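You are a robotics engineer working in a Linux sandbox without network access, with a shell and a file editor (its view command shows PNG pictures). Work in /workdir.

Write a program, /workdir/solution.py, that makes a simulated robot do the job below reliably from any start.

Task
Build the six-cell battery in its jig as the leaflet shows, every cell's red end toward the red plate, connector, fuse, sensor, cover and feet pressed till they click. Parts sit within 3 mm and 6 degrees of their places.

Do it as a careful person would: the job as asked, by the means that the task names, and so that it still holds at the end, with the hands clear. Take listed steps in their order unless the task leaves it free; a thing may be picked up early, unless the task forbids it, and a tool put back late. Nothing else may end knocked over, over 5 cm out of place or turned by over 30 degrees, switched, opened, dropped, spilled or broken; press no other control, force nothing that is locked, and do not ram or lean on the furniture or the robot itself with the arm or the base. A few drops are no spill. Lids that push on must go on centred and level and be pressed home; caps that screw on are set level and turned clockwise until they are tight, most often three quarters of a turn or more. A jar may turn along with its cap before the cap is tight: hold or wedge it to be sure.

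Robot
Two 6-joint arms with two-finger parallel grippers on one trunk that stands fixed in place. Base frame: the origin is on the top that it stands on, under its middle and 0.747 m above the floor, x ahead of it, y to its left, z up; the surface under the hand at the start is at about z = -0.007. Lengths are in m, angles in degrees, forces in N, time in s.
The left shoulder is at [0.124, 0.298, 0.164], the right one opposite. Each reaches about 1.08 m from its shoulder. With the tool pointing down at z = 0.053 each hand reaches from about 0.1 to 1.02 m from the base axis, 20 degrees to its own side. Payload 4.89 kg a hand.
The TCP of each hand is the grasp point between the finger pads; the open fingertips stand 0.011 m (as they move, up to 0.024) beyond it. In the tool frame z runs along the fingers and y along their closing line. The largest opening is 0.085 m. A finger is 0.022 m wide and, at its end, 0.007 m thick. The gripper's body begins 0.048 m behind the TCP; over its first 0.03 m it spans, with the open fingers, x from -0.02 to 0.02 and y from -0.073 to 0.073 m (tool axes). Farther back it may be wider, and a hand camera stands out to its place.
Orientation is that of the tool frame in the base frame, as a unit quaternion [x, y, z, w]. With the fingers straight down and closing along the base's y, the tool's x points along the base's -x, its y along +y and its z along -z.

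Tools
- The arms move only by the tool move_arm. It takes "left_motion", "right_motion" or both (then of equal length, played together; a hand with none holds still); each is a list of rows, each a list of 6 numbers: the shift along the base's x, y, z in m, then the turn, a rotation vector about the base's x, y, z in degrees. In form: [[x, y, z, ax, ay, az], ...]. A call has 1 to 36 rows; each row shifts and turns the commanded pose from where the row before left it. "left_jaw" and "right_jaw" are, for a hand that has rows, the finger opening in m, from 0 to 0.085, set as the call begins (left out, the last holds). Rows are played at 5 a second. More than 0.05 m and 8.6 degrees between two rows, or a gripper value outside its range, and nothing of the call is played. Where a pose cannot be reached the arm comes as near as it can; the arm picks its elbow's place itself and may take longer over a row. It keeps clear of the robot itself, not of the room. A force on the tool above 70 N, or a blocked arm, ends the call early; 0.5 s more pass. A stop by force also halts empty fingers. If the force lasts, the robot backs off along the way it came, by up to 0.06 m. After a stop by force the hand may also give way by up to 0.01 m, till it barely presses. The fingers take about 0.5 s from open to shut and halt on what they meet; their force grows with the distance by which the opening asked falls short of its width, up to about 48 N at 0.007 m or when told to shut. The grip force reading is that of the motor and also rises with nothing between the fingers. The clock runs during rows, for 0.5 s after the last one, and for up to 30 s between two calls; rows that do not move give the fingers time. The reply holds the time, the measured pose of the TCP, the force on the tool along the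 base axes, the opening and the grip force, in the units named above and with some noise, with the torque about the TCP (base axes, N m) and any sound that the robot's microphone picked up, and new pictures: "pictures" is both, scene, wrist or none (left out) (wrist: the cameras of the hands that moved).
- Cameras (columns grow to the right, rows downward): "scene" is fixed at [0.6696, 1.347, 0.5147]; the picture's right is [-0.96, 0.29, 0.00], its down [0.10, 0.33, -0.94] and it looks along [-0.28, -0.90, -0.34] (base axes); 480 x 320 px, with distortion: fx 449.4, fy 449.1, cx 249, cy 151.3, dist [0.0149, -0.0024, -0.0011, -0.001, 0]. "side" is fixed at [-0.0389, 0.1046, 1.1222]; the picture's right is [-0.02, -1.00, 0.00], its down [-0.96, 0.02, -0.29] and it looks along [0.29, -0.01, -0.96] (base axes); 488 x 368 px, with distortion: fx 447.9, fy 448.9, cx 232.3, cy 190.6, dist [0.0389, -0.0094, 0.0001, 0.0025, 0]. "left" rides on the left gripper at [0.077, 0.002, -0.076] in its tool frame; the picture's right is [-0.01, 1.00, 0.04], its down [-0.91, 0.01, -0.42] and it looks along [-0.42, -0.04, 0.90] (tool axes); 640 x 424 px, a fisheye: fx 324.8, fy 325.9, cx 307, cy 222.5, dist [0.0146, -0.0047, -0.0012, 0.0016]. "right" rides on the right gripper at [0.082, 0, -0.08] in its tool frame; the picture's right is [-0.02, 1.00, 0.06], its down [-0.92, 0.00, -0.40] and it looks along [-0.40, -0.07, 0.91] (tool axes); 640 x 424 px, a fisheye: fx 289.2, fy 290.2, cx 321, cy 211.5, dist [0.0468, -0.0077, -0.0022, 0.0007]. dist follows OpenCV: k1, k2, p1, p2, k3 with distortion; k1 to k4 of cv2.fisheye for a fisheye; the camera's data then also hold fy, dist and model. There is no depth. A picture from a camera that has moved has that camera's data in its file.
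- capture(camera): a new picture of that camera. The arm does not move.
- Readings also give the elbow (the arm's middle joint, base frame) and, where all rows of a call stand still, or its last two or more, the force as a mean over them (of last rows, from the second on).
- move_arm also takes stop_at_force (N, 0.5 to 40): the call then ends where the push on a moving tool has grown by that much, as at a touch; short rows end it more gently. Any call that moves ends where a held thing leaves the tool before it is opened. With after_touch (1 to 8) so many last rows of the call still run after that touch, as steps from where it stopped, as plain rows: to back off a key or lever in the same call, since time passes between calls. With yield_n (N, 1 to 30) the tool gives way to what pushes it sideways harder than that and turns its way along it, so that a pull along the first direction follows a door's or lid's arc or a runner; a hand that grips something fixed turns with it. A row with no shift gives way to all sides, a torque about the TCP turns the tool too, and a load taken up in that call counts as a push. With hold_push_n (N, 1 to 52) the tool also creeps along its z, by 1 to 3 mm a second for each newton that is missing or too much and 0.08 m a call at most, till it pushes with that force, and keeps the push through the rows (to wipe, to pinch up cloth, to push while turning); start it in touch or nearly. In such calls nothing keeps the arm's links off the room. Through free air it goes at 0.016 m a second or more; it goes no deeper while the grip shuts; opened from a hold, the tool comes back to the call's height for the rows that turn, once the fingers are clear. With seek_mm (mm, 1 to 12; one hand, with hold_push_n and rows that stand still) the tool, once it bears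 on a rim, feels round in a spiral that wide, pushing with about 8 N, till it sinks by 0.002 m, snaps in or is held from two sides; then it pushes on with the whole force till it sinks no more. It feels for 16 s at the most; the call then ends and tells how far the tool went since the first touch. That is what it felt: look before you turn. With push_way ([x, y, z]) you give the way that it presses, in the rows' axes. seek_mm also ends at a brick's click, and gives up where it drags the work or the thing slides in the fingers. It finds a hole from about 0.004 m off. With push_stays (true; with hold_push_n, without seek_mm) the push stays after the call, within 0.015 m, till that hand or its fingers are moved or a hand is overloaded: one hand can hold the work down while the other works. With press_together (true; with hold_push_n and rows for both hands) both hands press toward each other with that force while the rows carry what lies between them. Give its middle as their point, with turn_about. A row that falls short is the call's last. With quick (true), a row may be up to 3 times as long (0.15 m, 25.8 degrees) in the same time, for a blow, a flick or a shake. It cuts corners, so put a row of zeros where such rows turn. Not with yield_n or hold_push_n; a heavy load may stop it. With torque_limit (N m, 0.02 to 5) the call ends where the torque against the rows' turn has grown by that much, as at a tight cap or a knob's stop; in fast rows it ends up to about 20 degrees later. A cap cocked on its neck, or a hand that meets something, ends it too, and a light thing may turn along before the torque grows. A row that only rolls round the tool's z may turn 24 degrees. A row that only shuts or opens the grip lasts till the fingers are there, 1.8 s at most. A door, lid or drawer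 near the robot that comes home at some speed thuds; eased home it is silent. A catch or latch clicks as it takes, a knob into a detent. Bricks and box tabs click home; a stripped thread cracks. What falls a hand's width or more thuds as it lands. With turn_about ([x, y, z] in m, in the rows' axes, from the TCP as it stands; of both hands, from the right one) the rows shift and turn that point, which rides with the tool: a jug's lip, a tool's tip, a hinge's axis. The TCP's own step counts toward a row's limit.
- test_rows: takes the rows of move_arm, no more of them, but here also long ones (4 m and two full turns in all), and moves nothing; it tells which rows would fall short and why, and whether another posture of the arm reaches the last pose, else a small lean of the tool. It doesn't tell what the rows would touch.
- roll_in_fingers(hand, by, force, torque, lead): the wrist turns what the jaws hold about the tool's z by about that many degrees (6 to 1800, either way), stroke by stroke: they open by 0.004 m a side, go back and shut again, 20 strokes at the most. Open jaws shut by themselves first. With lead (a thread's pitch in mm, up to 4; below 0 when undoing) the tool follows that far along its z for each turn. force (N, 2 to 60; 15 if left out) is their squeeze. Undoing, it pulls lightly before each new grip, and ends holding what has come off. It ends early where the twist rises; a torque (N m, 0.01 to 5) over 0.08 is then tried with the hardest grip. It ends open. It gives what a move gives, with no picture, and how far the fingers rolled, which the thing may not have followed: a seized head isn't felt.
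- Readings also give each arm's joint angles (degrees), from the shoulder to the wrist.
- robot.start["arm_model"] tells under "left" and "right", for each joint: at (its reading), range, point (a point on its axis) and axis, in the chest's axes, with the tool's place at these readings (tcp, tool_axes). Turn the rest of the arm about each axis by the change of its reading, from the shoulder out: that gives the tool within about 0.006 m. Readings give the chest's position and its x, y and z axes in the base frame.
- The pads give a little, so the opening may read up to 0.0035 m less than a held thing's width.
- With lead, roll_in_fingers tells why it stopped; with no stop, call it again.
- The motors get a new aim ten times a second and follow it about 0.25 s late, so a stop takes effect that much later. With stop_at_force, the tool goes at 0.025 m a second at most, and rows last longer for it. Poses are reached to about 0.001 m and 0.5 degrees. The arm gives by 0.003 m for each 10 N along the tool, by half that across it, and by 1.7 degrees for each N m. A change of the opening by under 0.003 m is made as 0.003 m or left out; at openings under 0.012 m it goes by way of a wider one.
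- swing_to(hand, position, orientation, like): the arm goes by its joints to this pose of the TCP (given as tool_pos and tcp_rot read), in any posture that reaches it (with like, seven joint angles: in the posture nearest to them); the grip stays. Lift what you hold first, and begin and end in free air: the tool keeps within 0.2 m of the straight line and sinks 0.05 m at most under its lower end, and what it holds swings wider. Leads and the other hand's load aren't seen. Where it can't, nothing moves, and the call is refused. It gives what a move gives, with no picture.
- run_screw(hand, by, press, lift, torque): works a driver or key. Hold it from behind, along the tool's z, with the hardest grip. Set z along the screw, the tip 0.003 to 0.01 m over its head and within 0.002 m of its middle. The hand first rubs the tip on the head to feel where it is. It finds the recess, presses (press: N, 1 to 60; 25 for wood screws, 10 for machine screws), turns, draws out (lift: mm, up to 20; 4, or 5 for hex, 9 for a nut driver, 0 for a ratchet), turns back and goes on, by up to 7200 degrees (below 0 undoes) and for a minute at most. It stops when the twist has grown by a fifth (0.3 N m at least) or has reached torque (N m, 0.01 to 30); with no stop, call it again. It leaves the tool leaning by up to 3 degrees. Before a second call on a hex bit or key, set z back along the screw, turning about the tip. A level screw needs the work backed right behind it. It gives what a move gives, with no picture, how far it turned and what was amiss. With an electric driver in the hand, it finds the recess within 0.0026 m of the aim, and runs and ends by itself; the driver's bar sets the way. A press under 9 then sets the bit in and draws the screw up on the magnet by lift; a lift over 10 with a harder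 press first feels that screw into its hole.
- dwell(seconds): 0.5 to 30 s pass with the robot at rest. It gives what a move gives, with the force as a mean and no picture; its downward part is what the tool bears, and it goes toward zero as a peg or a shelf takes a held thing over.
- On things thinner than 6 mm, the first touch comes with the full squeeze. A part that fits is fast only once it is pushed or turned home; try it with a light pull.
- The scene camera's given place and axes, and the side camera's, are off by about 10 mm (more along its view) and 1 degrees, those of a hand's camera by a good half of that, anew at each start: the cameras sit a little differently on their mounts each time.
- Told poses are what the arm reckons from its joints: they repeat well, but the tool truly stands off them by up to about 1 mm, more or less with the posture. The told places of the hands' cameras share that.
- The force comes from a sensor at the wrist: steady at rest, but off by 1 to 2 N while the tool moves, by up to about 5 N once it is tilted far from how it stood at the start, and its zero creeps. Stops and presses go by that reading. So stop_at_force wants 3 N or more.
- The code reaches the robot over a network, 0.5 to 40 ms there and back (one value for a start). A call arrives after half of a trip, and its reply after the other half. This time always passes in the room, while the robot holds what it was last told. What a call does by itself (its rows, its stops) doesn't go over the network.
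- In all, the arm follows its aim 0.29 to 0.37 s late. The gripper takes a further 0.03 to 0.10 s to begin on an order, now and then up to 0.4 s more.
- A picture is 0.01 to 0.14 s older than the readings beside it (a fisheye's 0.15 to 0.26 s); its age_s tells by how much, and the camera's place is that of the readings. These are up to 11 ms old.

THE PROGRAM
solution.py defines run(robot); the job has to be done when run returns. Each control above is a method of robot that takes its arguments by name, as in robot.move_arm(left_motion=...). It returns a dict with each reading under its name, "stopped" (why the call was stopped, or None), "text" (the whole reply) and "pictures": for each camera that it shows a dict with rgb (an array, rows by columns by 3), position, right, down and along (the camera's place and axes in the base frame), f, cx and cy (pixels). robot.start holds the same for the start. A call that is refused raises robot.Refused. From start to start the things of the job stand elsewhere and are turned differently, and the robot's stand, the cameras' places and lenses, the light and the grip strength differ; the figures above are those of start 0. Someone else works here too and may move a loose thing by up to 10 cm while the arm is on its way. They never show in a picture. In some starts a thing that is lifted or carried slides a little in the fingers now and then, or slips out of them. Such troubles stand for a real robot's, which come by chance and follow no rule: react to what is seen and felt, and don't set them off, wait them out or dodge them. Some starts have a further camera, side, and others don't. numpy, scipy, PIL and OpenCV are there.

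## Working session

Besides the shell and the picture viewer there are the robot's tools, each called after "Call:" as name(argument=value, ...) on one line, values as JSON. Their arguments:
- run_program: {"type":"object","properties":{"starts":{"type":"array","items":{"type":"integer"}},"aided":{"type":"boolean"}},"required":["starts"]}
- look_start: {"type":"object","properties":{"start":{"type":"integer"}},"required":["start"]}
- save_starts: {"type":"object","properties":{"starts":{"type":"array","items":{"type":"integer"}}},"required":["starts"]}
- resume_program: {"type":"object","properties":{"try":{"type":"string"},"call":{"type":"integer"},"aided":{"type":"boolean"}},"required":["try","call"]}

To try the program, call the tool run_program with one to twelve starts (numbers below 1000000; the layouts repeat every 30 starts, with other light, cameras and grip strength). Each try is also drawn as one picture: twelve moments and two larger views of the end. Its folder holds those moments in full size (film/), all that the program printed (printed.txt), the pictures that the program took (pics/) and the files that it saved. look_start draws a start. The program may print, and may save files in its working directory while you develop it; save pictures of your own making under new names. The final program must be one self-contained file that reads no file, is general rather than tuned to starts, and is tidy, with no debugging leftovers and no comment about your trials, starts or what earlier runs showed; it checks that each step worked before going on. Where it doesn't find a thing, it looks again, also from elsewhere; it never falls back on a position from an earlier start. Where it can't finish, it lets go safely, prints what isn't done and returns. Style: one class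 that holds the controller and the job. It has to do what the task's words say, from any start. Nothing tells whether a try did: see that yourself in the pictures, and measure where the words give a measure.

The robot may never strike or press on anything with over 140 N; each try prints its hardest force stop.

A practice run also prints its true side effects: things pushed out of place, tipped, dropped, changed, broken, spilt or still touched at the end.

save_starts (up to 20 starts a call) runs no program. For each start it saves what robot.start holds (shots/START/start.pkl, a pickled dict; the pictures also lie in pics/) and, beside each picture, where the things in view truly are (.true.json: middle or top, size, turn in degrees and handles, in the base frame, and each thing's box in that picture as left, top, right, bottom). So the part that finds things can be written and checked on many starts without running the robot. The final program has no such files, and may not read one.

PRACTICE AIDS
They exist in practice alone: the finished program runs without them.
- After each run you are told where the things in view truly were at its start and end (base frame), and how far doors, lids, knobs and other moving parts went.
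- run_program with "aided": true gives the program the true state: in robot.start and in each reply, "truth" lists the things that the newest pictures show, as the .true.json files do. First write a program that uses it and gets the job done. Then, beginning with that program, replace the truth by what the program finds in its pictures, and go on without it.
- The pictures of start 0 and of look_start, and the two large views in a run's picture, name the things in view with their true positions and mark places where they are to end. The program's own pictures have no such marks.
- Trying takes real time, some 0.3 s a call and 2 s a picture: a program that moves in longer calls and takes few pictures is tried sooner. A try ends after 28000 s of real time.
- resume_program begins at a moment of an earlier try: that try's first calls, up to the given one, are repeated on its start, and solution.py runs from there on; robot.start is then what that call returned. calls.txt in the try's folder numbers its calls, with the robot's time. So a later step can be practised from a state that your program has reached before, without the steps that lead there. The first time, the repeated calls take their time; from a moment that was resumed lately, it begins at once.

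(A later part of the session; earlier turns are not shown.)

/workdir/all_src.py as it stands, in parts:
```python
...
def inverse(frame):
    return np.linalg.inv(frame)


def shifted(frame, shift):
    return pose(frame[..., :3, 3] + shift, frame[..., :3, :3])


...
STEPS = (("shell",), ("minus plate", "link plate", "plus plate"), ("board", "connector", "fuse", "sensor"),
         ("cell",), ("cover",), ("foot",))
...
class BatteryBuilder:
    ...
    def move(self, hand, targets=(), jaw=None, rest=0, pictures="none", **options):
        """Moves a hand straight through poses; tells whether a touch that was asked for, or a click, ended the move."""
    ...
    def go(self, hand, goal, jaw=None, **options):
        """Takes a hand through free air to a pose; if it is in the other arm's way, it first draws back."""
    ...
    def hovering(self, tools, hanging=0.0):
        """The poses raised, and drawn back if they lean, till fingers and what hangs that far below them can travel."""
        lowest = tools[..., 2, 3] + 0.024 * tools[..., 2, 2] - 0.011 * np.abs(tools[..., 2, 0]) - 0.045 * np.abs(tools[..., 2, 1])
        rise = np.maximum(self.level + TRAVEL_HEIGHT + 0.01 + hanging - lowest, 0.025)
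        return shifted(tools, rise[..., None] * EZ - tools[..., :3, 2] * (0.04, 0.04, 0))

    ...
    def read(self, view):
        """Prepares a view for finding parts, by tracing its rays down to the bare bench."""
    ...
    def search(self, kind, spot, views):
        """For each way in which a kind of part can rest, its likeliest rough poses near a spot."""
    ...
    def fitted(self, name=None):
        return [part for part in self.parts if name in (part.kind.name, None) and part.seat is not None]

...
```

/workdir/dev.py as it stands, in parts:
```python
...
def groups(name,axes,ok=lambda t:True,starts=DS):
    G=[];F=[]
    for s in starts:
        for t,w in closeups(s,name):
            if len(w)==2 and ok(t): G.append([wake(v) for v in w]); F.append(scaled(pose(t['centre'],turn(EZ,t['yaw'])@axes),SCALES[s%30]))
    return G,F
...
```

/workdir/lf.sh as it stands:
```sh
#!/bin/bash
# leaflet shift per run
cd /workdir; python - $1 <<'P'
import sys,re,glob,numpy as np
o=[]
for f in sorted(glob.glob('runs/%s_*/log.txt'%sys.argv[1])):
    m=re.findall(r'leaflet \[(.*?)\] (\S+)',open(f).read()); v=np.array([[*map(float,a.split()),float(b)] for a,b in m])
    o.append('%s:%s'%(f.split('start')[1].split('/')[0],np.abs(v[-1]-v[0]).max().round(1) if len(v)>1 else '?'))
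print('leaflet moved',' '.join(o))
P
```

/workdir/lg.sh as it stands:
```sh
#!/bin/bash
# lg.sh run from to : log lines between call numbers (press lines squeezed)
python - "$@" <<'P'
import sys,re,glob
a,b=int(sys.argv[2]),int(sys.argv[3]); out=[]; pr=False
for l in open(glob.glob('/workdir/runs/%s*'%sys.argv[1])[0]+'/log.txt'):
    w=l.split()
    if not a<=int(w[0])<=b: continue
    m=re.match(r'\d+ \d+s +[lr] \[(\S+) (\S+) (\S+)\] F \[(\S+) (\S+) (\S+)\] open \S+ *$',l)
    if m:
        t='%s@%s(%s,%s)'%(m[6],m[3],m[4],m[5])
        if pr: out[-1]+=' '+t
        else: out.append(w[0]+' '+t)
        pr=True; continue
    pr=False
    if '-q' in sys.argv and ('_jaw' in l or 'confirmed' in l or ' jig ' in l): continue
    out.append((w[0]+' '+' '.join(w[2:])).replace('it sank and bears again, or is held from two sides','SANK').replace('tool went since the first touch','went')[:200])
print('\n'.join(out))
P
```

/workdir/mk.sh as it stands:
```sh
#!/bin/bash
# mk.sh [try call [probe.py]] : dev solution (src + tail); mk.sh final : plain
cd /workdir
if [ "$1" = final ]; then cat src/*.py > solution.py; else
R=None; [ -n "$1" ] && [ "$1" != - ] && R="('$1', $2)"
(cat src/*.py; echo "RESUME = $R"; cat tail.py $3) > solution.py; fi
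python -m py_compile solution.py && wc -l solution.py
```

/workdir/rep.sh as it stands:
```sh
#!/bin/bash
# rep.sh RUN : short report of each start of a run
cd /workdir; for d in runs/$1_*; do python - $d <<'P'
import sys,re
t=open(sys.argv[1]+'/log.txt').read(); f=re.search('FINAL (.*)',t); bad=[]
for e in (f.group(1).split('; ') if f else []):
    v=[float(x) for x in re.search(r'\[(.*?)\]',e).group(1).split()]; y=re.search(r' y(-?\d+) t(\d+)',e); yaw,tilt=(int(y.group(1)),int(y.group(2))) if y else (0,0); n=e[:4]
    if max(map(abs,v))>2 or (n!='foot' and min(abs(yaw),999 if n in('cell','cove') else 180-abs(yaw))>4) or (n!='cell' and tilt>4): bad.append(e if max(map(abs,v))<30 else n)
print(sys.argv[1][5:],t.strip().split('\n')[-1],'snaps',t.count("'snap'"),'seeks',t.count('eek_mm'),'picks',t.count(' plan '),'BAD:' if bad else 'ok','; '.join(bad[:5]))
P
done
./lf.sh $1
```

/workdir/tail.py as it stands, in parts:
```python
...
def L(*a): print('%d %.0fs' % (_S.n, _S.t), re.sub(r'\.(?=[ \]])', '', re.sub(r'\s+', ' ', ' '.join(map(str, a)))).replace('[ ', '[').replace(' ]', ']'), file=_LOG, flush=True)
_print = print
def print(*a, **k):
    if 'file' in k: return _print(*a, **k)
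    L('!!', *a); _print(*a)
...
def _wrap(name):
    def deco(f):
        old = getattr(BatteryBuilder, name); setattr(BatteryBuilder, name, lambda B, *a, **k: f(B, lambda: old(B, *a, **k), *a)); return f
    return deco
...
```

Call:
run_program(starts=[127,128,129,130,131,132,133], aided=true)

```text
start 127: the program ran to its end; ended at 1236 s after 1088 calls; force stops 0; side effects: none; picture: runs/038_start127/film.png
truly, at the start (base frame, m): battery shell middle [0.526, 0.196, 0.007], turned 39.0 degrees; minus plate middle [0.383, 0.164, 0.006], turned -26.0 degrees; link plate middle [0.115, 0.116, 0.0], turned 75.0 degrees; link plate middle [0.438, -0.072, 0.0], turned 140.0 degrees; plus plate middle [0.455, 0.318, 0.003], turned -170.0 degrees; battery cell middle [0.197, -0.112, 0.0], turned -72.0 degrees; battery cell middle [0.408, -0.215, 0.0], turned 24.0 degrees; battery cell middle [0.159, -0.194, 0.0], turned -123.0 degrees; battery cell middle [0.458, -0.328, 0.007], turned -98.0 degrees; battery cell middle [0.281, -0.641, 0.0], turned -166.0 degrees; battery cell middle [0.206, -0.422, 0.007], turned 111.0 degrees; protection board middle [0.257, -0.55, 0.007], turned 62.0 degrees; battery connector middle [0.4, -0.32, 0.001], turned -146.0 degrees; thermal fuse middle [0.399, -0.459, 0.001], turned -112.0 degrees; heat sensor middle [0.4, -0.531, 0.001], turned -179.0 degrees; battery cover middle [0.266, 0.324, 0.001], turned -3.0 degrees
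truly, at the end (base frame, m): battery shell middle [0.322, -0.141, 0.011], turned -96.0 degrees; minus plate middle [0.328, -0.028, 0.014], turned 84.0 degrees; link plate middle [0.32, -0.103, 0.014], turned 84.0 degrees; link plate middle [0.312, -0.178, 0.014], turned -96.0 degrees; plus plate middle [0.303, -0.253, 0.014], turned -96.0 degrees; battery cell middle [0.313, -0.064, 0.014], turned -96.0 degrees; battery cell middle [0.305, -0.139, 0.014], turned -96.0 degrees; battery cell middle [0.327, -0.141, 0.014], turned -96.0 degrees; battery cell middle [0.296, -0.214, 0.014], turned -96.0 degrees; battery connector middle [0.343, -0.162, 0.016], turned 84.0 degrees; thermal fuse middle [0.339, -0.194, 0.014], turned -96.0 degrees; battery cover middle [0.322, -0.141, 0.021], turned -96.0 degrees; rubber foot middle [0.355, -0.045, 0.029], turned -69.0 degrees; rubber foot middle [0.333, -0.242, 0.029], turned 138.0 degrees; leaflet middle [0.611, -0.19, 0.121], turned -95.0 degrees
The battery is built.

start 128: the program ran to its end; ended at 1632 s after 1345 calls; force stops 0; side effects: none; picture: runs/038_start128/film.png
truly, at the start (base frame, m): battery shell middle [0.606, 0.369, 0.005], turned -54.0 degrees; minus plate middle [0.464, 0.088, 0.0], turned 150.0 degrees; link plate middle [0.314, 0.447, 0.006], turned -63.0 degrees; link plate middle [0.257, 0.361, 0.0], turned -69.0 degrees; plus plate middle [0.213, 0.467, 0.0], turned 118.0 degrees; battery cell middle [0.23, -0.192, 0.006], turned 131.0 degrees; battery cell middle [0.425, -0.394, 0.006], turned 120.0 degrees; battery cell middle [0.435, -0.001, 0.0], turned -172.0 degrees; battery cell middle [0.446, -0.492, 0.0], turned -129.0 degrees; battery cell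 middle [0.501, -0.242, 0.0], turned -121.0 degrees; battery cell middle [0.211, -0.319, 0.006], turned -60.0 degrees; protection board middle [0.302, -0.143, 0.006], turned 23.0 degrees; battery connector middle [0.133, 0.089, -0.005], turned -61.0 degrees; thermal fuse middle [0.373, -0.334, 0.001], turned -167.0 degrees; heat sensor middle [0.413, -0.054, -0.005], turned -36.0 degrees; battery cover middle [0.429, 0.344, 0.003], turned 84.0 degrees
truly, at the end (base frame, m): battery shell middle [0.338, 0.055, 0.011], turned -100.0 degrees; minus plate middle [0.352, 0.166, 0.013], turned -100.0 degrees; link plate middle [0.327, 0.019, 0.013], turned 81.0 degrees; link plate middle [0.339, 0.092, 0.013], turned -99.0 degrees; battery cell middle [0.331, -0.02, 0.014], turned -100.0 degrees; battery cell middle [0.334, 0.13, 0.014], turned -100.0 degrees; battery cell middle [0.356, 0.127, 0.014], turned -100.0 degrees; battery cell middle [0.322, 0.057, 0.014], turned -100.0 degrees; battery cell middle [0.308, -0.016, 0.014], turned -100.0 degrees; battery cell middle [0.344, 0.054, 0.014], turned -100.0 degrees; protection board middle [0.369, 0.096, 0.014], turned -100.0 degrees; battery connector middle [0.358, 0.032, 0.015], turned -100.0 degrees; thermal fuse middle [0.352, 0.001, 0.013], turned -100.0 degrees; heat sensor middle [0.348, -0.021, 0.013], turned -100.0 degrees; battery cover middle [0.338, 0.055, 0.02], turned -100.0 degrees; rubber foot middle [0.344, -0.045, 0.028], turned 10.0 degrees
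plus plate: there is no free way for the right arm
plus plate: the left arm stopped short: stopped in row 3 (left hand): the held thing left the tool; the commanded pose is now the measured one
plus plate: the left arm stopped short: stopped in row 4 (left hand): the held thing left the tool; the commanded pose is now the measured one
fuse: the right arm stopped short: stopped in row 6 (right hand): the held thing left the tool; the commanded pose is now the measured one
cell: the left arm stopped short: stopped in row 16 (left hand): the held thing left the tool; the commanded pose is now the measured one
The battery is built.

start 129: the program ran to its end; ended at 1673 s after 1375 calls; force stops 0; side effects: none; picture: runs/038_start129/film.png
truly, at the start (base frame, m): battery shell middle [0.322, 0.399, 0.01], turned -99.0 degrees; minus plate middle [0.193, 0.122, 0.003], turned 168.0 degrees; link plate middle [0.19, 0.476, 0.003], turned -46.0 degrees; link plate middle [0.402, 0.261, 0.009], turned 70.0 degrees; plus plate middle [0.257, 0.541, 0.009], turned 121.0 degrees; battery cell middle [0.351, -0.049, 0.004], turned -134.0 degrees; battery cell middle [0.464, -0.417, 0.004], turned 45.0 degrees; battery cell middle [0.413, 0.115, 0.004], turned -143.0 degrees; battery cell middle [0.031, -0.109, 0.004], turned 53.0 degrees; battery cell middle [0.2, -0.429, 0.004], turned -150.0 degrees; battery cell middle [0.051, -0.21, 0.004], turned 64.0 degrees; protection board middle [0.343, -0.148, 0.01], turned 91.0 degrees; battery connector middle [0.105, 0.101, -0.001], turned 56.0 degrees; thermal fuse middle [0.173, 0.057, -0.001], turned -19.0 degrees; heat sensor middle [0.422, -0.041, -0.001], turned -160.0 degrees; battery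 cover middle [0.563, 0.357, 0.004], turned 17.0 degrees
truly, at the end (base frame, m): battery shell middle [0.277, 0.093, 0.015], turned -98.0 degrees; minus plate middle [0.286, 0.202, 0.017], turned 83.0 degrees; link plate middle [0.267, 0.058, 0.017], turned 83.0 degrees; link plate middle [0.277, 0.13, 0.017], turned -97.0 degrees; plus plate middle [0.258, -0.014, 0.017], turned 83.0 degrees; battery cell middle [0.274, 0.021, 0.017], turned -98.0 degrees; battery cell middle [0.252, 0.023, 0.017], turned -98.0 degrees; battery cell middle [0.292, 0.164, 0.017], turned -98.0 degrees; battery cell middle [0.283, 0.092, 0.017], turned -97.0 degrees; battery cell middle [0.261, 0.095, 0.017], turned -97.0 degrees; battery cell middle [0.27, 0.167, 0.017], turned -98.0 degrees; protection board middle [0.305, 0.135, 0.017], turned -98.0 degrees; battery connector middle [0.297, 0.072, 0.019], turned -98.0 degrees; thermal fuse middle [0.293, 0.042, 0.017], turned -97.0 degrees; heat sensor middle [0.29, 0.019, 0.017], turned -97.0 degrees; battery cover middle [0.277, 0.093, 0.023], turned -98.0 degrees
link plate: the left arm stopped short: stopped in row 22 (left hand): the held thing left the tool; the commanded pose is now the measured one
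cover: the left arm stopped short: stopped in row 3 (left hand): the held thing left the tool; the commanded pose is now the measured one
cover: the left arm stopped short: stopped in row 3 (left hand): the held thing left the tool; the commanded pose is now the measured one
cover: the left arm stopped short: stopped in row 3 (left hand): the held thing left the tool; the commanded pose is now the measured one
foot: the left arm stopped short: stopped in row 7 (left hand): the held thing left the tool; the commanded pose is now the measured one
The battery is built.

start 130: the program ran to its end; ended at 1924 s after 1515 calls; force stops 0; side effects: none; picture: runs/038_start130/film.png
truly, at the start (base frame, m): battery shell middle [0.287, 0.253, 0.007], turned -92.0 degrees; minus plate middle [0.073, -0.038, 0.0], turned -154.0 degrees; link plate middle [0.294, 0.393, 0.006], turned 97.0 degrees; link plate middle [0.12, -0.118, 0.0], turned 171.0 degrees; plus plate middle [0.048, 0.256, 0.0], turned 79.0 degrees; battery cell middle [0.221, -0.617, 0.0], turned -86.0 degrees; battery cell middle [0.177, -0.425, 0.006], turned -50.0 degrees; battery cell middle [0.31, -0.346, 0.006], turned 91.0 degrees; battery cell middle [0.387, -0.219, 0.004], turned 124.0 degrees; battery cell middle [0.538, -0.317, 0.0], turned -36.0 degrees; battery cell middle [0.255, -0.586, 0.0], turned 155.0 degrees; protection board middle [0.213, -0.307, 0.006], turned 28.0 degrees; battery connector middle [0.395, -0.057, -0.005], turned 140.0 degrees; thermal fuse middle [0.15, -0.245, -0.001], turned -122.0 degrees; heat sensor middle [0.427, -0.545, -0.005], turned -108.0 degrees; battery cover middle [0.452, 0.334, 0.001], turned -60.0 degrees
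truly, at the end (base frame, m): battery shell middle [0.26, -0.056, 0.011], turned -93.0 degrees; minus plate middle [0.26, 0.05, 0.013], turned -93.0 degrees; link plate middle [0.254, -0.092, 0.013], turned 88.0 degrees; link plate middle [0.257, -0.021, 0.013], turned -92.0 degrees; plus plate middle [0.25, -0.163, 0.013], turned 88.0 degrees; battery cell middle [0.269, 0.014, 0.013], turned -93.0 degrees; battery cell middle [0.244, -0.056, 0.013], turned -93.0 degrees; battery cell middle [0.263, -0.128, 0.013], turned -92.0 degrees; battery cell middle [0.247, 0.015, 0.013], turned -93.0 degrees; battery cell middle [0.241, -0.127, 0.013], turned -93.0 degrees; battery cell middle [0.266, -0.057, 0.013], turned -93.0 degrees; protection board middle [0.284, -0.014, 0.013], turned -93.0 degrees; battery connector middle [0.281, -0.075, 0.015], turned -93.0 degrees; thermal fuse middle [0.28, -0.105, 0.014], turned 87.0 degrees; heat sensor middle [0.279, -0.127, 0.013], turned -93.0 degrees; battery cover middle [0.26, -0.056, 0.019], turned -93.0 degrees
shell: the fingers didn't close on the shell
cell: the right arm can't go that way
foot: the right arm stopped short: stopped in row 5 (right hand): the held thing left the tool; the commanded pose is now the measured one
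foot: the right arm stopped short: stopped in row 12 (right hand): the held thing left the tool; the commanded pose is now the measured one
foot: the left arm stopped short: stopped in row 7 (left hand): the held thing left the tool; the commanded pose is now the measured one
The battery is built.

start 131: the program ran to its end; ended at 1354 s after 1128 calls; force stops 0; side effects: none; picture: runs/038_start131/film.png
truly, at the start (base frame, m): battery shell middle [0.239, 0.332, 0.009], turned -78.0 degrees; minus plate middle [0.151, 0.03, 0.002], turned -45.0 degrees; link plate middle [0.173, 0.289, 0.008], turned -172.0 degrees; link plate middle [0.197, 0.176, 0.008], turned -90.0 degrees; plus plate middle [0.136, 0.237, 0.006], turned 98.0 degrees; battery cell middle [0.21, -0.11, 0.002], turned 132.0 degrees; battery cell middle [0.434, -0.429, 0.008], turned 128.0 degrees; battery cell middle [0.395, 0.04, 0.002], turned 158.0 degrees; battery cell middle [0.606, -0.307, 0.002], turned 60.0 degrees; battery cell middle [0.178, -0.198, 0.002], turned 106.0 degrees; battery cell middle [0.295, -0.19, 0.008], turned 22.0 degrees; protection board middle [0.279, -0.423, 0.008], turned -38.0 degrees; battery connector middle [0.391, -0.041, -0.003], turned 114.0 degrees; thermal fuse middle [0.442, -0.356, 0.004], turned -86.0 degrees; heat sensor middle [0.131, -0.063, -0.003], turned 173.0 degrees; battery cover middle [0.352, 0.339, 0.005], turned -83.0 degrees
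truly, at the end (base frame, m): battery shell middle [0.287, 0.001, 0.013], turned -79.0 degrees; minus plate middle [0.262, 0.103, 0.014], turned 101.0 degrees; link plate middle [0.275, 0.034, 0.014], turned -79.0 degrees; link plate middle [0.289, -0.035, 0.014], turned 100.0 degrees; plus plate middle [0.302, -0.103, 0.014], turned 101.0 degrees; battery cell middle [0.305, -0.067, 0.015], turned -79.0 degrees; battery cell middle [0.258, 0.066, 0.015], turned -79.0 degrees; battery cell middle [0.284, -0.071, 0.015], turned -79.0 degrees; battery cell middle [0.271, -0.003, 0.015], turned -79.0 degrees; battery cell middle [0.279, 0.071, 0.015], turned -79.0 degrees; battery cell middle [0.293, 0.001, 0.015], turned -79.0 degrees; protection board middle [0.3, 0.047, 0.015], turned -79.0 degrees; battery connector middle [0.311, -0.013, 0.017], turned 100.0 degrees; thermal fuse middle [0.317, -0.042, 0.015], turned 101.0 degrees; heat sensor middle [0.321, -0.063, 0.015], turned -79.0 degrees; battery cover middle [0.287, 0.001, 0.021], turned -79.0 degrees
The battery is built.

start 132: the program ran to its end; ended at 1636 s after 1340 calls; force stops 0; side effects: none; picture: runs/038_start132/film.png
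truly, at the start (base frame, m): battery shell middle [0.356, 0.251, 0.012], turned 122.0 degrees; minus plate middle [0.35, 0.009, 0.005], turned -4.0 degrees; link plate middle [0.097, 0.146, 0.005], turned -96.0 degrees; link plate middle [0.184, 0.17, 0.011], turned 129.0 degrees; plus plate middle [0.22, 0.219, 0.011], turned 99.0 degrees; battery cell middle [0.17, -0.127, 0.005], turned 37.0 degrees; battery cell middle [0.367, -0.251, 0.009], turned -72.0 degrees; battery cell middle [0.305, -0.385, 0.011], turned 162.0 degrees; battery cell middle [0.31, -0.56, 0.011], turned -46.0 degrees; battery cell middle [0.184, -0.222, 0.005], turned -48.0 degrees; battery cell middle [0.342, -0.167, 0.005], turned -74.0 degrees; protection board middle [0.263, -0.273, 0.0], turned 176.0 degrees; battery connector middle [0.43, -0.544, 0.006], turned 21.0 degrees; thermal fuse middle [0.167, -0.481, 0.0], turned 61.0 degrees; heat sensor middle [0.209, -0.47, 0.006], turned -35.0 degrees; battery cover middle [0.1, 0.301, 0.007], turned 178.0 degrees
truly, at the end (base frame, m): battery shell middle [0.258, -0.114, 0.016], turned -85.0 degrees; minus plate middle [0.244, -0.007, 0.018], turned 95.0 degrees; link plate middle [0.256, -0.149, 0.018], turned 95.0 degrees; link plate middle [0.25, -0.079, 0.018], turned -85.0 degrees; plus plate middle [0.262, -0.22, 0.018], turned 95.0 degrees; battery cell middle [0.264, -0.113, 0.018], turned -85.0 degrees; battery cell middle [0.242, -0.115, 0.018], turned -85.0 degrees; battery cell middle [0.27, -0.184, 0.018], turned -85.0 degrees; battery cell middle [0.236, -0.044, 0.018], turned -85.0 degrees; battery cell middle [0.258, -0.041, 0.018], turned -85.0 degrees; battery cell middle [0.248, -0.186, 0.018], turned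 -85.0 degrees; protection board middle [0.276, -0.068, 0.018], turned 95.0 degrees; battery connector middle [0.282, -0.13, 0.02], turned -85.0 degrees; battery cover middle [0.258, -0.114, 0.025], turned -85.0 degrees; rubber foot middle [0.288, -0.205, 0.032], turned -19.0 degrees; rubber foot middle [0.272, -0.019, 0.032], turned -12.0 degrees
cover: the cover isn't home in its seat
The battery is built.

start 133: the program ran to its end; ended at 1470 s after 1235 calls; force stops 0; side effects: none; picture: runs/038_start133/film.png
truly, at the start (base frame, m): battery shell middle [0.246, 0.25, 0.009], turned -91.0 degrees; minus plate middle [0.277, 0.029, 0.011], turned -5.0 degrees; link plate middle [0.122, 0.211, 0.0], turned 15.0 degrees; link plate middle [0.371, 0.128, 0.008], turned 2.0 degrees; plus plate middle [0.15, 0.269, 0.008], turned -55.0 degrees; battery cell middle [0.174, -0.034, 0.002], turned -98.0 degrees; battery cell middle [0.135, -0.277, 0.002], turned -44.0 degrees; battery cell middle [0.53, -0.218, 0.002], turned -83.0 degrees; battery cell middle [0.53, -0.568, 0.002], turned -113.0 degrees; battery cell middle [0.367, -0.343, 0.008], turned -138.0 degrees; battery cell middle [0.406, -0.183, 0.002], turned -137.0 degrees; protection board middle [0.585, -0.26, 0.002], turned 96.0 degrees; battery connector middle [0.389, -0.555, -0.003], turned 36.0 degrees; thermal fuse middle [0.23, -0.442, -0.003], turned 141.0 degrees; heat sensor middle [0.454, -0.321, 0.003], turned -49.0 degrees; battery cover middle [0.418, -0.026, 0.0], turned -61.0 degrees
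truly, at the end (base frame, m): battery shell middle [0.307, -0.075, 0.012], turned -75.0 degrees; minus plate middle [0.278, 0.019, 0.014], turned -75.0 degrees; link plate middle [0.311, -0.108, 0.014], turned -75.0 degrees; link plate middle [0.294, -0.045, 0.014], turned -75.0 degrees; plus plate middle [0.328, -0.172, 0.014], turned -75.0 degrees; battery cell middle [0.313, -0.074, 0.014], turned -75.0 degrees; battery cell middle [0.309, -0.142, 0.014], turned -75.0 degrees; battery cell middle [0.293, -0.079, 0.014], turned -75.0 degrees; battery cell middle [0.276, -0.015, 0.014], turned -75.0 degrees; battery cell middle [0.329, -0.138, 0.014], turned -75.0 degrees; protection board middle [0.316, -0.031, 0.014], turned -75.0 degrees; battery connector middle [0.331, -0.086, 0.016], turned -75.0 degrees; thermal fuse middle [0.338, -0.113, 0.014], turned -75.0 degrees; heat sensor middle [0.343, -0.132, 0.014], turned 105.0 degrees; battery cover middle [0.307, -0.075, 0.02], turned -75.0 degrees; rubber foot middle [0.348, -0.153, 0.027], turned -132.0 degrees
shell: the right arm stopped short: stopped in row 5 (right hand): the held thing left the tool; the commanded pose is now the measured one
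plus plate: the right arm stopped short: stopped in row 2 (right hand): the held thing left the tool; the commanded pose is now the measured one
The battery is built.
```

```bash
cd /workdir; ./rep.sh 038; grep -c "pop'" runs/038_*/log.txt | tr '\n' ' '
```

```text
038_start127 1087 1235s done wall 1500 cpu 227 snaps 6 seeks 0 picks 22 BAD: foot [0 -0.2 2.5] y27 t0; foot [0.3 -1.5 2.5] y-126 t0
038_start128 1344 1632s done wall 1735 cpu 243 snaps 6 seeks 0 picks 29 ok 
038_start129 1374 1673s done wall 1890 cpu 270 snaps 6 seeks 0 picks 30 ok 
038_start130 1514 1923s done wall 1992 cpu 265 snaps 7 seeks 0 picks 33 ok 
038_start131 1127 1354s done wall 1513 cpu 221 snaps 6 seeks 0 picks 24 ok 
038_start132 1339 1636s done wall 1907 cpu 216 snaps 6 seeks 0 picks 24 ok 
038_start133 1234 1470s done wall 1644 cpu 248 snaps 6 seeks 0 picks 27 ok 
leaflet moved 127:0.3 128:0.3 129:0.3 130:0.7 131:0.3 132:0.2 133:3.0
runs/038_start127/log.txt:0 runs/038_start128/log.txt:0 runs/038_start129/log.txt:0 runs/038_start130/log.txt:1 runs/038_start131/log.txt:0 runs/038_start132/log.txt:0 runs/038_start133/log.txt:0 
```

```bash
cd /workdir; n=$(grep "pop'" runs/038_start130/log.txt | cut -d' ' -f1); ./lg.sh 038_start130 $((n-45)) $((n+35)) | cut -c1-200 | tail -16; echo; n=$(grep "== cover" runs/038_start132/log.txt | head -1 | cut -d' ' -f1); ./lg.sh 038_start132 $n $((n+260)) | cut -c1-230 | awk '/== foot/{exit} {print}' | grep -v -E "confirmed|jaw 0.0[0-9]* .*/0 *$"; echo; grep leaflet runs/038_start133/log.txt
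```

```text
773 lower None err [-0.3 0.1 -0.1]
774 r ht_jaw 0 [379.1 52.5 23.1] F [1 0 0] open 7.9/92
782 load [-0.4 -0 -0.7 0 0.7 -0] sup None est-true [0.3 0 0.1] yaw 0 tilt 0
782 jig [-0.3 -0.3 0.3 -0 -0 0] shell [0.1 -0.4 0]
786 lower None err [0.3 0.3 0.4]
788 8@37.3(0,2) 14@37.2(1,1) 19@37(-0,1)
794 r [278.4 -127 36.2] F [1 -2 25] open 7.9/92 {'heard': 'snap'}
796 r [278.5 -126.9 37.5] F [1 1 4] open 7.9/92 {'heard': 'pop'}
797 r ht_jaw 0.0199 [278.5 -126.9 36.4] F [1 1 0] open 20.5/0
803 lower 1.5 err [0.5 -0.3 1.5]
807 11@46(1,-1) 19@45.5(0,0)
811 r [278.3 -128 44.5] F [-2 -1 22] open 0.0/82 {'heard': 'snap'}
813 25@44.4(0,-0)
819 == cell [177.3 -424.8 5.5] wall 1227
831 examined up [-0 0 1] est-true [-0.1 0.2 -0.5] yaw 1 tilt 0
831 plan right seat None w 18/30 tilt 30>30 tip [13.8 -0 -2.1] [387.7 41.7 -0.5]

1008 == cover [101.1 300.4 7.8] wall 1472
1026 examined up [-0 -0 1] est-true [0.1 0.2 0.6] yaw 0 tilt 2
1026 plan right seat 0 w 58/70 tilt 13>15 tip [-46.5 0 -0.2] [258.1 -114.4 23.5]
1034 lower None err [0.4 -0.1 -0]
1035 r ht_jaw 0.0501 [151.3 298.9 28.6] F [1 0 0] open 58.5/39
1043 load [1.1 0.1 1.7 -0 -0 0.1] sup None est-true [1.5 0.3 2.9] yaw 2 tilt 3
1043 jig [-0 -0 0.1 0 -0 0] shell [0.2 -0.8 0]
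1047 lower 11.3 err [0.1 0.5 11.3]
1051 lower 11.3 err [-0.1 0.3 11.3]
1055 lower 11.5 err [0.2 0.6 11.5]
1059 lower 9.2 err [0.4 1.1 9.2]
1063 lower 9.7 err [0.4 0.3 9.7]
1067 lower 7.8 err [0.3 0.7 7.8]
1071 lower 3.8 err [0.1 0.3 3.8]
1075 11@47.5(0,-2) 16@46.6(0,-1) 21@46.1(2,1) 24@45.9(1,0) 30@45.6(-1,-1) 32@45.4(1,1) 28@42.1(0,1) 32@42(0,0) 33@41.3(0,0) 34@39.4(1,3) 34@37.8(2,-1)
1104 lower 5.0 err [0.4 0.5 5]
1108 14@58.8(1,-2) 20@58.3(-1,1) 25@58.2(-3,-0) 28@58.2(-0,-1) 33@58.1(-1,1) 35@58(1,1) 41@57.9(0,0) 43@57.8(0,-0) 49@57.8(1,-2) 53@57.6(0,0) 56@57.7(2,0) 61@57.6(0,-0)
1136 !! cover: the cover isn't home in its seat
1139 == cover [258.1 -114.4 23.5] wall 1664
1148 examined up [0 0 1] est-true [0.6 0.8 -0.8] yaw 0 tilt 2
1148 plan right seat 0 w 58/70 tilt 2>0 tip [-8 0 -0.9] [258.1 -114.4 23.5]
1156 lower None err [-0.2 -0.1 0.2]
1157 r ht_jaw 0.0501 [258.4 -104 46.8] F [0 1 1] open 58.1/39
1163 r [257.5 -105.6 43.1] F [-2 1 12] open 58.1/39 {'heard': 'snap'}
1165 17@43(-1,0)

94 102s leaflet [-119.4 210.2] 1.5 1.106
1234 1470s leaflet [-116.4 209.9] 1.2 1.127
```

```bash
cd /workdir && cat > t_slip.py <<'P'
import glob,re,numpy as np
tot=0; picks=0; runs=0
for f in sorted(glob.glob('runs/0[123]*_*/log.txt')):
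    t=open(f).read(); s=re.search(r'scale (\S+) level \S+ jig \[(\S+) (\S+) \S+\] (\S+)',t)
    if not s or int(f[5:8])<17: continue
    runs+=1; sc,jx,jy,a=map(float,s.groups()); a=np.radians(a); picks+=t.count(' plan ')
    for m in re.finditer(r'\n(\d+) \S+ !! (\w+)[\w ]*: [^\n]*left the tool',t):
        tot+=1; pre=re.findall(r'\[(\S+) (\S+) \S+\] F[^\n]*left the tool',t[:m.start()])
        if not pre: continue
        x,y=float(pre[-1][0])-jx,float(pre[-1][1])-jy; u,v=x*np.cos(a)+y*np.sin(a),-x*np.sin(a)+y*np.cos(a)
        st=re.search(r' stock ([^\n]*)',t[m.end():m.end()+600]); q=st and re.search(m[2][:4]+r'\w* \[(\S+) (\S+)\]',st[1])
        if q: x,y=float(q[1])-jx,float(q[2])-jy; u,v=x*np.cos(a)+y*np.sin(a),-x*np.sin(a)+y*np.cos(a)
        if abs(u)<125*sc and abs(v)<45*sc or not q: print(f[5:-8],m[1],m[2],'%.0f %.0f'%(u,v),'' if q else 'notfound', 'built' if 'is built' in t else 'FAIL')
print(runs,picks,tot)
P
python t_slip.py
```

```text
019_start52 107 shell -127 80 notfound built
019_start52 302 shell -138 55 notfound built
020_start61 161 minus -111 -5 notfound built
020_start64 260 link -15 -6  built
021_start72 988 cover -69 -12  built
021_start73 388 link 30 -105 notfound built
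023_start79 320 link -39 -5 notfound built
024_start103 376 link 29 -106 notfound built
027_start84 327 link -35 -5 notfound built
027_start86 497 board 284 -113 notfound built
029_start102 128 shell -4 4 notfound built
029_start102 1093 cover -109 -32  built
029_start98 118 shell -172 60 notfound built
038_start129 264 link -38 -4 notfound built
78 1929 79
```

```bash
cd /workdir && cat > probes/p_drop.py <<'P'
import os
_start = int(os.getcwd().split('start')[-1]); _rng = np.random.default_rng(_start)
_order = [n for s in STEPS for n in s]; _todo = set(_order[(2, 4, 5, 6, 7, 8, 8)[_start % 7]:]) | {'cell2'}
@_wrap('insert')
def _(B, f):
    l = B.load; k = l.part.kind.name + '2' * (l.part.kind.name == 'cell' and len(B.fitted('cell')) > 3)
    if k in _todo:
        _todo.remove(k)
        B.go(B.hand, shifted(B.hovering(l.goal @ inverse(l.held), 0.015), _rng.normal(0, .012, 3) * [1, 1, 0] - 0.01 * B.jig[:3, 1]))
        B.move(B.hand, jaw=l.width + .012, rest=3); B.move(B.hand, jaw=max(l.width - .008, 0), rest=3)
        raise RuntimeError('DROP')
    return f()
def print(*a, **k):
    if 'file' in k: return _print(*a, **k)
    L('!!', *a)
    if 'DROP' in a[0]: _S.since = 0
    _S.since = getattr(_S, 'since', 0) + 1
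    if _S.since > 12: raise KeyError('stuck')
P
./mk.sh - - probes/p_drop.py
```

```text
2262 solution.py
```

Call:
run_program(starts=[140,141,142,143,151,145,146], aided=true)

```text
start 140: the program ran to its end; ended at 1418 s after 1038 calls; force stops 0; side effects: none; picture: runs/039_start140/film.png
truly, at the start (base frame, m): battery shell middle [0.454, 0.31, 0.01], turned 49.0 degrees; minus plate middle [0.338, 0.22, 0.009], turned 1.0 degrees; link plate middle [0.203, 0.37, 0.009], turned -127.0 degrees; link plate middle [0.235, 0.229, 0.009], turned 28.0 degrees; plus plate middle [0.158, 0.172, 0.003], turned -49.0 degrees; battery cell middle [0.081, -0.097, 0.004], turned -109.0 degrees; battery cell middle [0.569, -0.329, 0.004], turned -174.0 degrees; battery cell middle [0.327, -0.312, 0.01], turned 178.0 degrees; battery cell middle [0.133, -0.221, 0.004], turned -157.0 degrees; battery cell middle [0.437, -0.283, 0.01], turned 94.0 degrees; battery cell middle [0.398, -0.557, 0.004], turned -6.0 degrees; protection board middle [0.423, -0.004, 0.004], turned 104.0 degrees; battery connector middle [0.467, -0.053, -0.001], turned -176.0 degrees; thermal fuse middle [0.321, -0.261, 0.005], turned 41.0 degrees; heat sensor middle [0.627, -0.395, -0.001], turned -148.0 degrees; battery cover middle [0.272, 0.398, 0.007], turned -75.0 degrees
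truly, at the end (base frame, m): battery shell middle [0.315, -0.046, 0.014], turned -84.0 degrees; minus plate middle [0.3, 0.058, 0.016], turned -84.0 degrees; link plate middle [0.313, -0.082, 0.016], turned 95.0 degrees; link plate middle [0.307, -0.012, 0.016], turned 95.0 degrees; plus plate middle [0.32, -0.151, 0.016], turned -84.0 degrees; battery cell middle [0.081, -0.097, 0.004], turned -109.0 degrees; battery cell middle [0.569, -0.329, 0.004], turned -174.0 degrees; battery cell middle [0.327, -0.312, 0.01], turned 178.0 degrees; battery cell middle [0.133, -0.221, 0.004], turned -157.0 degrees; battery cell middle [0.437, -0.283, 0.01], turned 94.0 degrees; battery cell middle [0.398, -0.557, 0.004], turned -6.0 degrees; protection board middle [0.332, -0.001, 0.017], turned -85.0 degrees; battery connector middle [0.338, -0.062, 0.018], turned 96.0 degrees; thermal fuse middle [0.341, -0.091, 0.016], turned -84.0 degrees; heat sensor middle [0.251, -0.077, 0.001], turned -149.0 degrees; battery cover middle [0.272, 0.398, 0.007], turned -75.0 degrees
EXC KeyError('stuck')

start 141: the program ran to its end; ended at 2361 s after 1840 calls; force stops 0; side effects: none; picture: runs/039_start141/film.png
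truly, at the start (base frame, m): battery shell middle [0.357, 0.258, 0.009], turned -88.0 degrees; minus plate middle [0.241, 0.067, 0.002], turned 142.0 degrees; link plate middle [0.174, 0.337, 0.002], turned -91.0 degrees; link plate middle [0.209, -0.091, 0.002], turned -17.0 degrees; plus plate middle [0.199, 0.377, 0.002], turned -141.0 degrees; battery cell middle [0.183, -0.471, 0.008], turned -1.0 degrees; battery cell middle [0.267, -0.585, 0.002], turned 137.0 degrees; battery cell middle [0.285, -0.359, 0.008], turned -79.0 degrees; battery cell middle [0.366, -0.527, 0.006], turned -91.0 degrees; battery cell middle [0.431, -0.285, 0.008], turned -23.0 degrees; battery cell middle [0.503, -0.356, 0.002], turned -48.0 degrees; protection board middle [0.452, 0.041, 0.002], turned 145.0 degrees; battery connector middle [0.132, -0.171, -0.003], turned 55.0 degrees; thermal fuse middle [0.569, -0.325, -0.003], turned -1.0 degrees; heat sensor middle [0.246, -0.377, 0.003], turned -1.0 degrees; battery cover middle [0.489, 0.314, 0.005], turned -104.0 degrees
truly, at the end (base frame, m): battery shell middle [0.309, -0.053, 0.012], turned -95.0 degrees; minus plate middle [0.313, 0.049, 0.014], turned 85.0 degrees; link plate middle [0.307, -0.019, 0.014], turned 85.0 degrees; link plate middle [0.301, -0.086, 0.014], turned 85.0 degrees; plus plate middle [0.295, -0.153, 0.014], turned -95.0 degrees; battery cell middle [0.315, -0.053, 0.015], turned -95.0 degrees; battery cell middle [0.287, -0.119, 0.014], turned -95.0 degrees; battery cell middle [0.32, 0.014, 0.014], turned -95.0 degrees; battery cell middle [0.293, -0.051, 0.014], turned -95.0 degrees; battery cell middle [0.309, -0.12, 0.015], turned -95.0 degrees; battery cell middle [0.299, 0.016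, 0.014], turned -95.0 degrees; protection board middle [0.333, -0.013, 0.014], turned -95.0 degrees; battery connector middle [0.328, -0.072, 0.016], turned -95.0 degrees; thermal fuse middle [0.326, -0.1, 0.014], turned 85.0 degrees; heat sensor middle [0.324, -0.121, 0.014], turned 85.0 degrees; battery cover middle [0.309, -0.053, 0.02], turned -95.0 degrees

start 142: the program ran to its end; ended at 1073 s after 767 calls; force stops 0; side effects: none; picture: runs/039_start142/film.png
truly, at the start (base frame, m): battery shell middle [0.488, 0.394, 0.014], turned 162.0 degrees; minus plate middle [0.611, 0.254, 0.007], turned 78.0 degrees; link plate middle [0.311, 0.492, 0.013], turned 15.0 degrees; link plate middle [0.331, 0.311, 0.013], turned -167.0 degrees; plus plate middle [0.175, 0.298, 0.007], turned -58.0 degrees; battery cell middle [0.284, -0.448, 0.011], turned -131.0 degrees; battery cell middle [0.34, -0.232, 0.015], turned -70.0 degrees; battery cell middle [0.054, -0.178, 0.008], turned 56.0 degrees; battery cell middle [0.229, -0.338, 0.015], turned 178.0 degrees; battery cell middle [0.267, -0.255, 0.015], turned 91.0 degrees; battery cell middle [0.379, -0.418, 0.015], turned 81.0 degrees; protection board middle [0.485, -0.321, 0.012], turned -33.0 degrees; battery connector middle [0.345, -0.343, 0.01], turned 12.0 degrees; thermal fuse middle [0.439, -0.105, 0.002], turned 139.0 degrees; heat sensor middle [0.389, -0.35, 0.009], turned 96.0 degrees; battery cover middle [0.453, 0.182, 0.01], turned -102.0 degrees
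truly, at the end (base frame, m): battery shell middle [0.332, 0.042, 0.019], turned -98.0 degrees; minus plate middle [0.342, 0.156, 0.021], turned -98.0 degrees; link plate middle [0.332, 0.08, 0.021], turned 82.0 degrees; link plate middle [0.321, 0.004, 0.021], turned -97.0 degrees; plus plate middle [0.311, -0.071, 0.021], turned 82.0 degrees; battery cell middle [0.284, -0.448, 0.011], turned -131.0 degrees; battery cell middle [0.34, -0.232, 0.015], turned -70.0 degrees; battery cell middle [0.054, -0.178, 0.008], turned 56.0 degrees; battery cell middle [0.229, -0.338, 0.015], turned 178.0 degrees; battery cell middle [0.267, -0.255, 0.015], turned 91.0 degrees; battery cell middle [0.379, -0.418, 0.015], turned 81.0 degrees; protection board middle [0.361, 0.086, 0.022], turned 82.0 degrees; battery connector middle [0.312, -0.012, 0.023], turned 172.0 degrees; thermal fuse middle [0.439, -0.105, 0.002], turned 139.0 degrees; heat sensor middle [0.389, -0.35, 0.009], turned 96.0 degrees; battery cover middle [0.453, 0.182, 0.01], turned -102.0 degrees
EXC KeyError('stuck')

start 143: the program ran to its end; ended at 946 s after 717 calls; force stops 0; side effects: none; picture: runs/039_start143/film.png
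truly, at the start (base frame, m): battery shell middle [0.402, 0.347, 0.013], turned -58.0 degrees; minus plate middle [0.456, 0.049, 0.006], turned 119.0 degrees; link plate middle [0.367, 0.539, 0.006], turned 123.0 degrees; link plate middle [0.169, 0.365, 0.006], turned 2.0 degrees; plus plate middle [0.579, 0.306, 0.006], turned -151.0 degrees; battery cell middle [0.357, -0.138, 0.013], turned 87.0 degrees; battery cell middle [0.326, -0.433, 0.007], turned -104.0 degrees; battery cell middle [0.172, -0.097, 0.007], turned -98.0 degrees; battery cell middle [0.473, -0.461, 0.007], turned -150.0 degrees; battery cell middle [0.55, -0.241, 0.007], turned -109.0 degrees; battery cell middle [0.431, -0.049, 0.007], turned -151.0 degrees; protection board middle [0.428, -0.214, 0.012], turned -85.0 degrees; battery connector middle [0.24, -0.262, 0.007], turned 158.0 degrees; thermal fuse middle [0.243, -0.418, 0.001], turned -150.0 degrees; heat sensor middle [0.149, 0.02, 0.001], turned -23.0 degrees; battery cover middle [0.245, 0.207, 0.008], turned -92.0 degrees
truly, at the end (base frame, m): battery shell middle [0.327, 0.058, 0.017], turned -91.0 degrees; minus plate middle [0.324, 0.164, 0.019], turned -91.0 degrees; link plate middle [0.32, 0.023, 0.019], turned 89.0 degrees; link plate middle [0.322, 0.093, 0.019], turned 89.0 degrees; plus plate middle [0.319, -0.049, 0.019], turned 89.0 degrees; battery cell middle [0.357, -0.138, 0.013], turned 87.0 degrees; battery cell middle [0.326, -0.433, 0.007], turned -104.0 degrees; battery cell middle [0.172, -0.097, 0.007], turned -98.0 degrees; battery cell middle [0.473, -0.461, 0.007], turned -150.0 degrees; battery cell middle [0.55, -0.241, 0.007], turned -109.0 degrees; battery cell middle [0.431, -0.049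, 0.007], turned -151.0 degrees; protection board middle [0.349, 0.101, 0.019], turned 89.0 degrees; battery connector middle [0.348, 0.039, 0.021], turned -91.0 degrees; thermal fuse middle [0.334, 0.079, 0.018], turned 179.0 degrees; heat sensor middle [0.149, 0.02, 0.001], turned -23.0 degrees; battery cover middle [0.245, 0.207, 0.008], turned -92.0 degrees
EXC KeyError('stuck')

start 151: the simulator could not run this start; take another

start 145: the program ran to its end; ended at 1820 s after 1487 calls; force stops 0; side effects: none; picture: runs/039_start145/film.png
truly, at the start (base frame, m): battery shell middle [0.519, 0.235, 0.008], turned -127.0 degrees; minus plate middle [0.124, 0.181, 0.003], turned 77.0 degrees; link plate middle [0.24, 0.411, 0.003], turned 53.0 degrees; link plate middle [0.2, 0.026, 0.003], turned 55.0 degrees; plus plate middle [0.127, 0.246, 0.003], turned 98.0 degrees; battery cell middle [0.372, -0.272, 0.012], turned -102.0 degrees; battery cell middle [0.635, -0.351, 0.003], turned 108.0 degrees; battery cell middle [0.259, -0.404, 0.01], turned 30.0 degrees; battery cell middle [0.417, -0.11, 0.003], turned -79.0 degrees; battery cell middle [0.352, -0.492, 0.01], turned -175.0 degrees; battery cell middle [0.488, -0.551, 0.01], turned 47.0 degrees; protection board middle [0.3, -0.565, 0.01], turned 24.0 degrees; battery connector middle [0.237, -0.185, -0.002], turned 137.0 degrees; thermal fuse middle [0.391, -0.337, 0.004], turned -128.0 degrees; heat sensor middle [0.227, -0.307, -0.002], turned 110.0 degrees; battery cover middle [0.312, 0.207, 0.008], turned -80.0 degrees
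truly, at the end (base frame, m): battery shell middle [0.334, -0.103, 0.014], turned -86.0 degrees; minus plate middle [0.321, 0.008, 0.016], turned 93.0 degrees; link plate middle [0.331, -0.141, 0.016], turned -87.0 degrees; link plate middle [0.326, -0.066, 0.016], turned -87.0 degrees; plus plate middle [0.335, -0.215, 0.016], turned 94.0 degrees; battery cell middle [0.34, -0.103, 0.017], turned -87.0 degrees; battery cell middle [0.317, -0.104, 0.017], turned -86.0 degrees; battery cell middle [0.344, -0.178, 0.017], turned -86.0 degrees; battery cell middle [0.335, -0.029, 0.017], turned -86.0 degrees; battery cell middle [0.312, -0.03, 0.017], turned -86.0 degrees; battery cell middle [0.322, -0.179, 0.017], turned -86.0 degrees; protection board middle [0.354, -0.056, 0.017], turned 94.0 degrees; battery connector middle [0.358, -0.121, 0.019], turned -87.0 degrees; thermal fuse middle [0.36, -0.152, 0.016], turned -87.0 degrees; heat sensor middle [0.361, -0.175, 0.017], turned -86.0 degrees; battery cover middle [0.334, -0.103, 0.024], turned -86.0 degrees

start 146: the program ran to its end; ended at 3118 s after 2427 calls; force stops 0; side effects: none; picture: runs/039_start146/film.png
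truly, at the start (base frame, m): battery shell middle [0.512, 0.34, 0.014], turned -88.0 degrees; minus plate middle [0.431, 0.054, 0.007], turned 177.0 degrees; link plate middle [0.263, 0.18, 0.012], turned -103.0 degrees; link plate middle [0.448, -0.016, 0.007], turned 71.0 degrees; plus plate middle [0.325, 0.393, 0.013], turned 97.0 degrees; battery cell middle [0.153, -0.095, 0.008], turned -179.0 degrees; battery cell middle [0.083, -0.193, 0.008], turned 9.0 degrees; battery cell middle [0.287, -0.543, 0.008], turned 152.0 degrees; battery cell middle [0.46, -0.14, 0.008], turned 108.0 degrees; battery cell middle [0.327, -0.267, 0.013], turned -114.0 degrees; battery cell middle [0.219, -0.444, 0.013], turned -111.0 degrees; protection board middle [0.187, -0.329, 0.002], turned 90.0 degrees; battery connector middle [0.317, -0.354, 0.008], turned 93.0 degrees; thermal fuse middle [0.53, -0.349, 0.003], turned 10.0 degrees; heat sensor middle [0.451, -0.541, 0.003], turned 153.0 degrees; battery cover middle [0.418, 0.262, 0.011], turned 90.0 degrees
truly, at the end (base frame, m): battery shell middle [0.332, -0.03, 0.017], turned -98.0 degrees; minus plate middle [0.341, 0.069, 0.019], turned 82.0 degrees; link plate middle [0.332, 0.003, 0.019], turned -97.0 degrees; link plate middle [0.323, -0.062, 0.019], turned 82.0 degrees; plus plate middle [0.313, -0.128, 0.019], turned 82.0 degrees; battery cell middle [0.337, -0.031, 0.02], turned -98.0 degrees; battery cell middle [0.346, 0.035, 0.02], turned -98.0 degrees; battery cell middle [0.317, -0.028, 0.02], turned -98.0 degrees; battery cell middle [0.327, -0.097, 0.02], turned -98.0 degrees; battery cell middle [0.307, -0.094, 0.02], turned -98.0 degrees; battery cell middle [0.326, 0.038, 0.02], turned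 -98.0 degrees; protection board middle [0.358, 0.008, 0.02], turned 82.0 degrees; battery connector middle [0.35, -0.05, 0.021], turned -98.0 degrees; thermal fuse middle [0.346, -0.078, 0.019], turned -98.0 degrees; heat sensor middle [0.343, -0.098, 0.02], turned 82.0 degrees; battery cover middle [0.332, -0.03, 0.026], turned -98.0 degrees
EXC KeyError('stuck')
```

```bash
cd /workdir; ./rep.sh 039 | cut -c1-150; for d in runs/039_*; do echo $d; grep -E "!!|EXC" $d/log.txt | sed -E 's/ [0-9]+s !!//; s/the (left|right) arm stopped short.*(left the tool).*/slip/' | cut -c1-70 | tr '\n' '|' | cut -c1-900; echo; done
```

```text
039_start140 1037 1418s done wall 1549 cpu 315 snaps 2 seeks 0 picks 21 BAD: sens; cell; cell; cell; cell
039_start141 1839 2361s done wall 2388 cpu 423 snaps 6 seeks 0 picks 40 ok 
039_start142 766 1073s done wall 1339 cpu 350 snaps 0 seeks 0 picks 9 BAD: conn; fuse; sens; cell; cell
039_start143 716 946s done wall 1181 cpu 246 snaps 1 seeks 0 picks 11 BAD: fuse; sens; cell; cell; cell
039_start145 1486 1819s done wall 1950 cpu 335 snaps 6 seeks 0 picks 30 ok 
039_start146 2426 3118s done wall 3243 cpu 672 snaps 5 seeks 0 picks 27 ok 
leaflet moved 140:0.6 141:0.7 142:0.3 143:0.4 145:0.5 146:1.2
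runs/039_start140
220 link plate: DROP|407 plus plate: DROP|488 board: DROP|605 connector: DROP|719 fuse: DROP|861 sensor: DROP|879 sensor: there is no way to take the sensor|891 sensor: there is no way to take the sensor|903 sensor: there is no way to take the sensor|915 sensor: there is no way to take the sensor|927 sensor: there is no way to take the sensor|939 sensor: there is no way to take the sensor|951 sensor: there is no way to take the sensor|963 sensor: there is no way to take the sensor|975 sensor: there is no way to take the sensor|987 sensor: there is no way to take the sensor|999 sensor: there is no way to take the sensor|1027 sensor: slip|1027 1406s EXC KeyError('stuck') [('run', 2231), ('build', 2125), ('fi|

runs/039_start141
121 shell: slip|383 board: DROP|548 connector: DROP|750 fuse: slip|907 sensor: DROP|1115 cell: DROP|1331 cell: DROP|1451 cell: the cell has moved|1475 cell: the cell has moved|1552 cover: DROP|1570 cover: the cover wasn't where it had been seen|1731 foot: DROP|1826 The battery is built.|

runs/039_start142
199 minus plate: the minus plate wasn't where it had been seen|606 connector: DROP|624 connector: there is no way to take the connector|636 connector: there is no way to take the connector|648 connector: there is no way to take the connector|660 connector: there is no way to take the connector|672 connector: there is no way to take the connector|684 connector: there is no way to take the connector|696 connector: there is no way to take the connector|708 connector: there is no way to take the connector|720 connector: there is no way to take the connector|732 connector: there is no way to take the connector|744 connector: there is no way to take the connector|756 connector: there is no way to take the connector|756 1059s EXC KeyError('stuck')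 [('run', 2231), ('build', 2125), ('fit|

runs/039_start143
550 fuse: DROP|568 fuse: there is no way to take the fuse|580 fuse: there is no way to take the fuse|595 fuse: there is no way to take the fuse|607 fuse: there is no way to take the fuse|619 fuse: there is no way to take the fuse|631 fuse: there is no way to take the fuse|643 fuse: there is no way to take the fuse|655 fuse: there is no way to take the fuse|667 fuse: there is no way to take the fuse|679 fuse: there is no way to take the fuse|691 fuse: there is no way to take the fuse|703 fuse: there is no way to take the fuse|703 928s EXC KeyError('stuck') [('run', 2231), ('build', 2125), ('fit'|

runs/039_start145
407 connector: slip|478 connector: slip|514 connector: slip|732 sensor: the fingers didn't close on the sensor|750 sensor: the sensor wasn't where it had been seen|896 cell: DROP|1111 cell: DROP|1287 cover: DROP|1305 cover: the cover wasn't where it had been seen|1372 foot: DROP|1476 The battery is built.|

runs/039_start146
346 board: the fingers didn't close on the board|384 board: there is no free way for the right arm|719 cell: DROP|862 cell: slip|943 cell: DROP|1068 cover: DROP|1149 cover: there is no way to take the cover|1239 foot: DROP|1440 foot: no foot was found|1528 foot: no foot was found|1616 foot: no foot was found|1704 foot: no foot was found|1792 foot: no foot was found|1880 foot: no foot was found|1971 foot: no foot was found|2059 foot: no foot was found|2147 foot: no foot was found|2235 foot: no foot was found|2323 foot: no foot was found|2414 foot: no foot was found|2414 3094s EXC KeyError('stuck') [('run', 2231), ('build', 2125), ('fi|
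```

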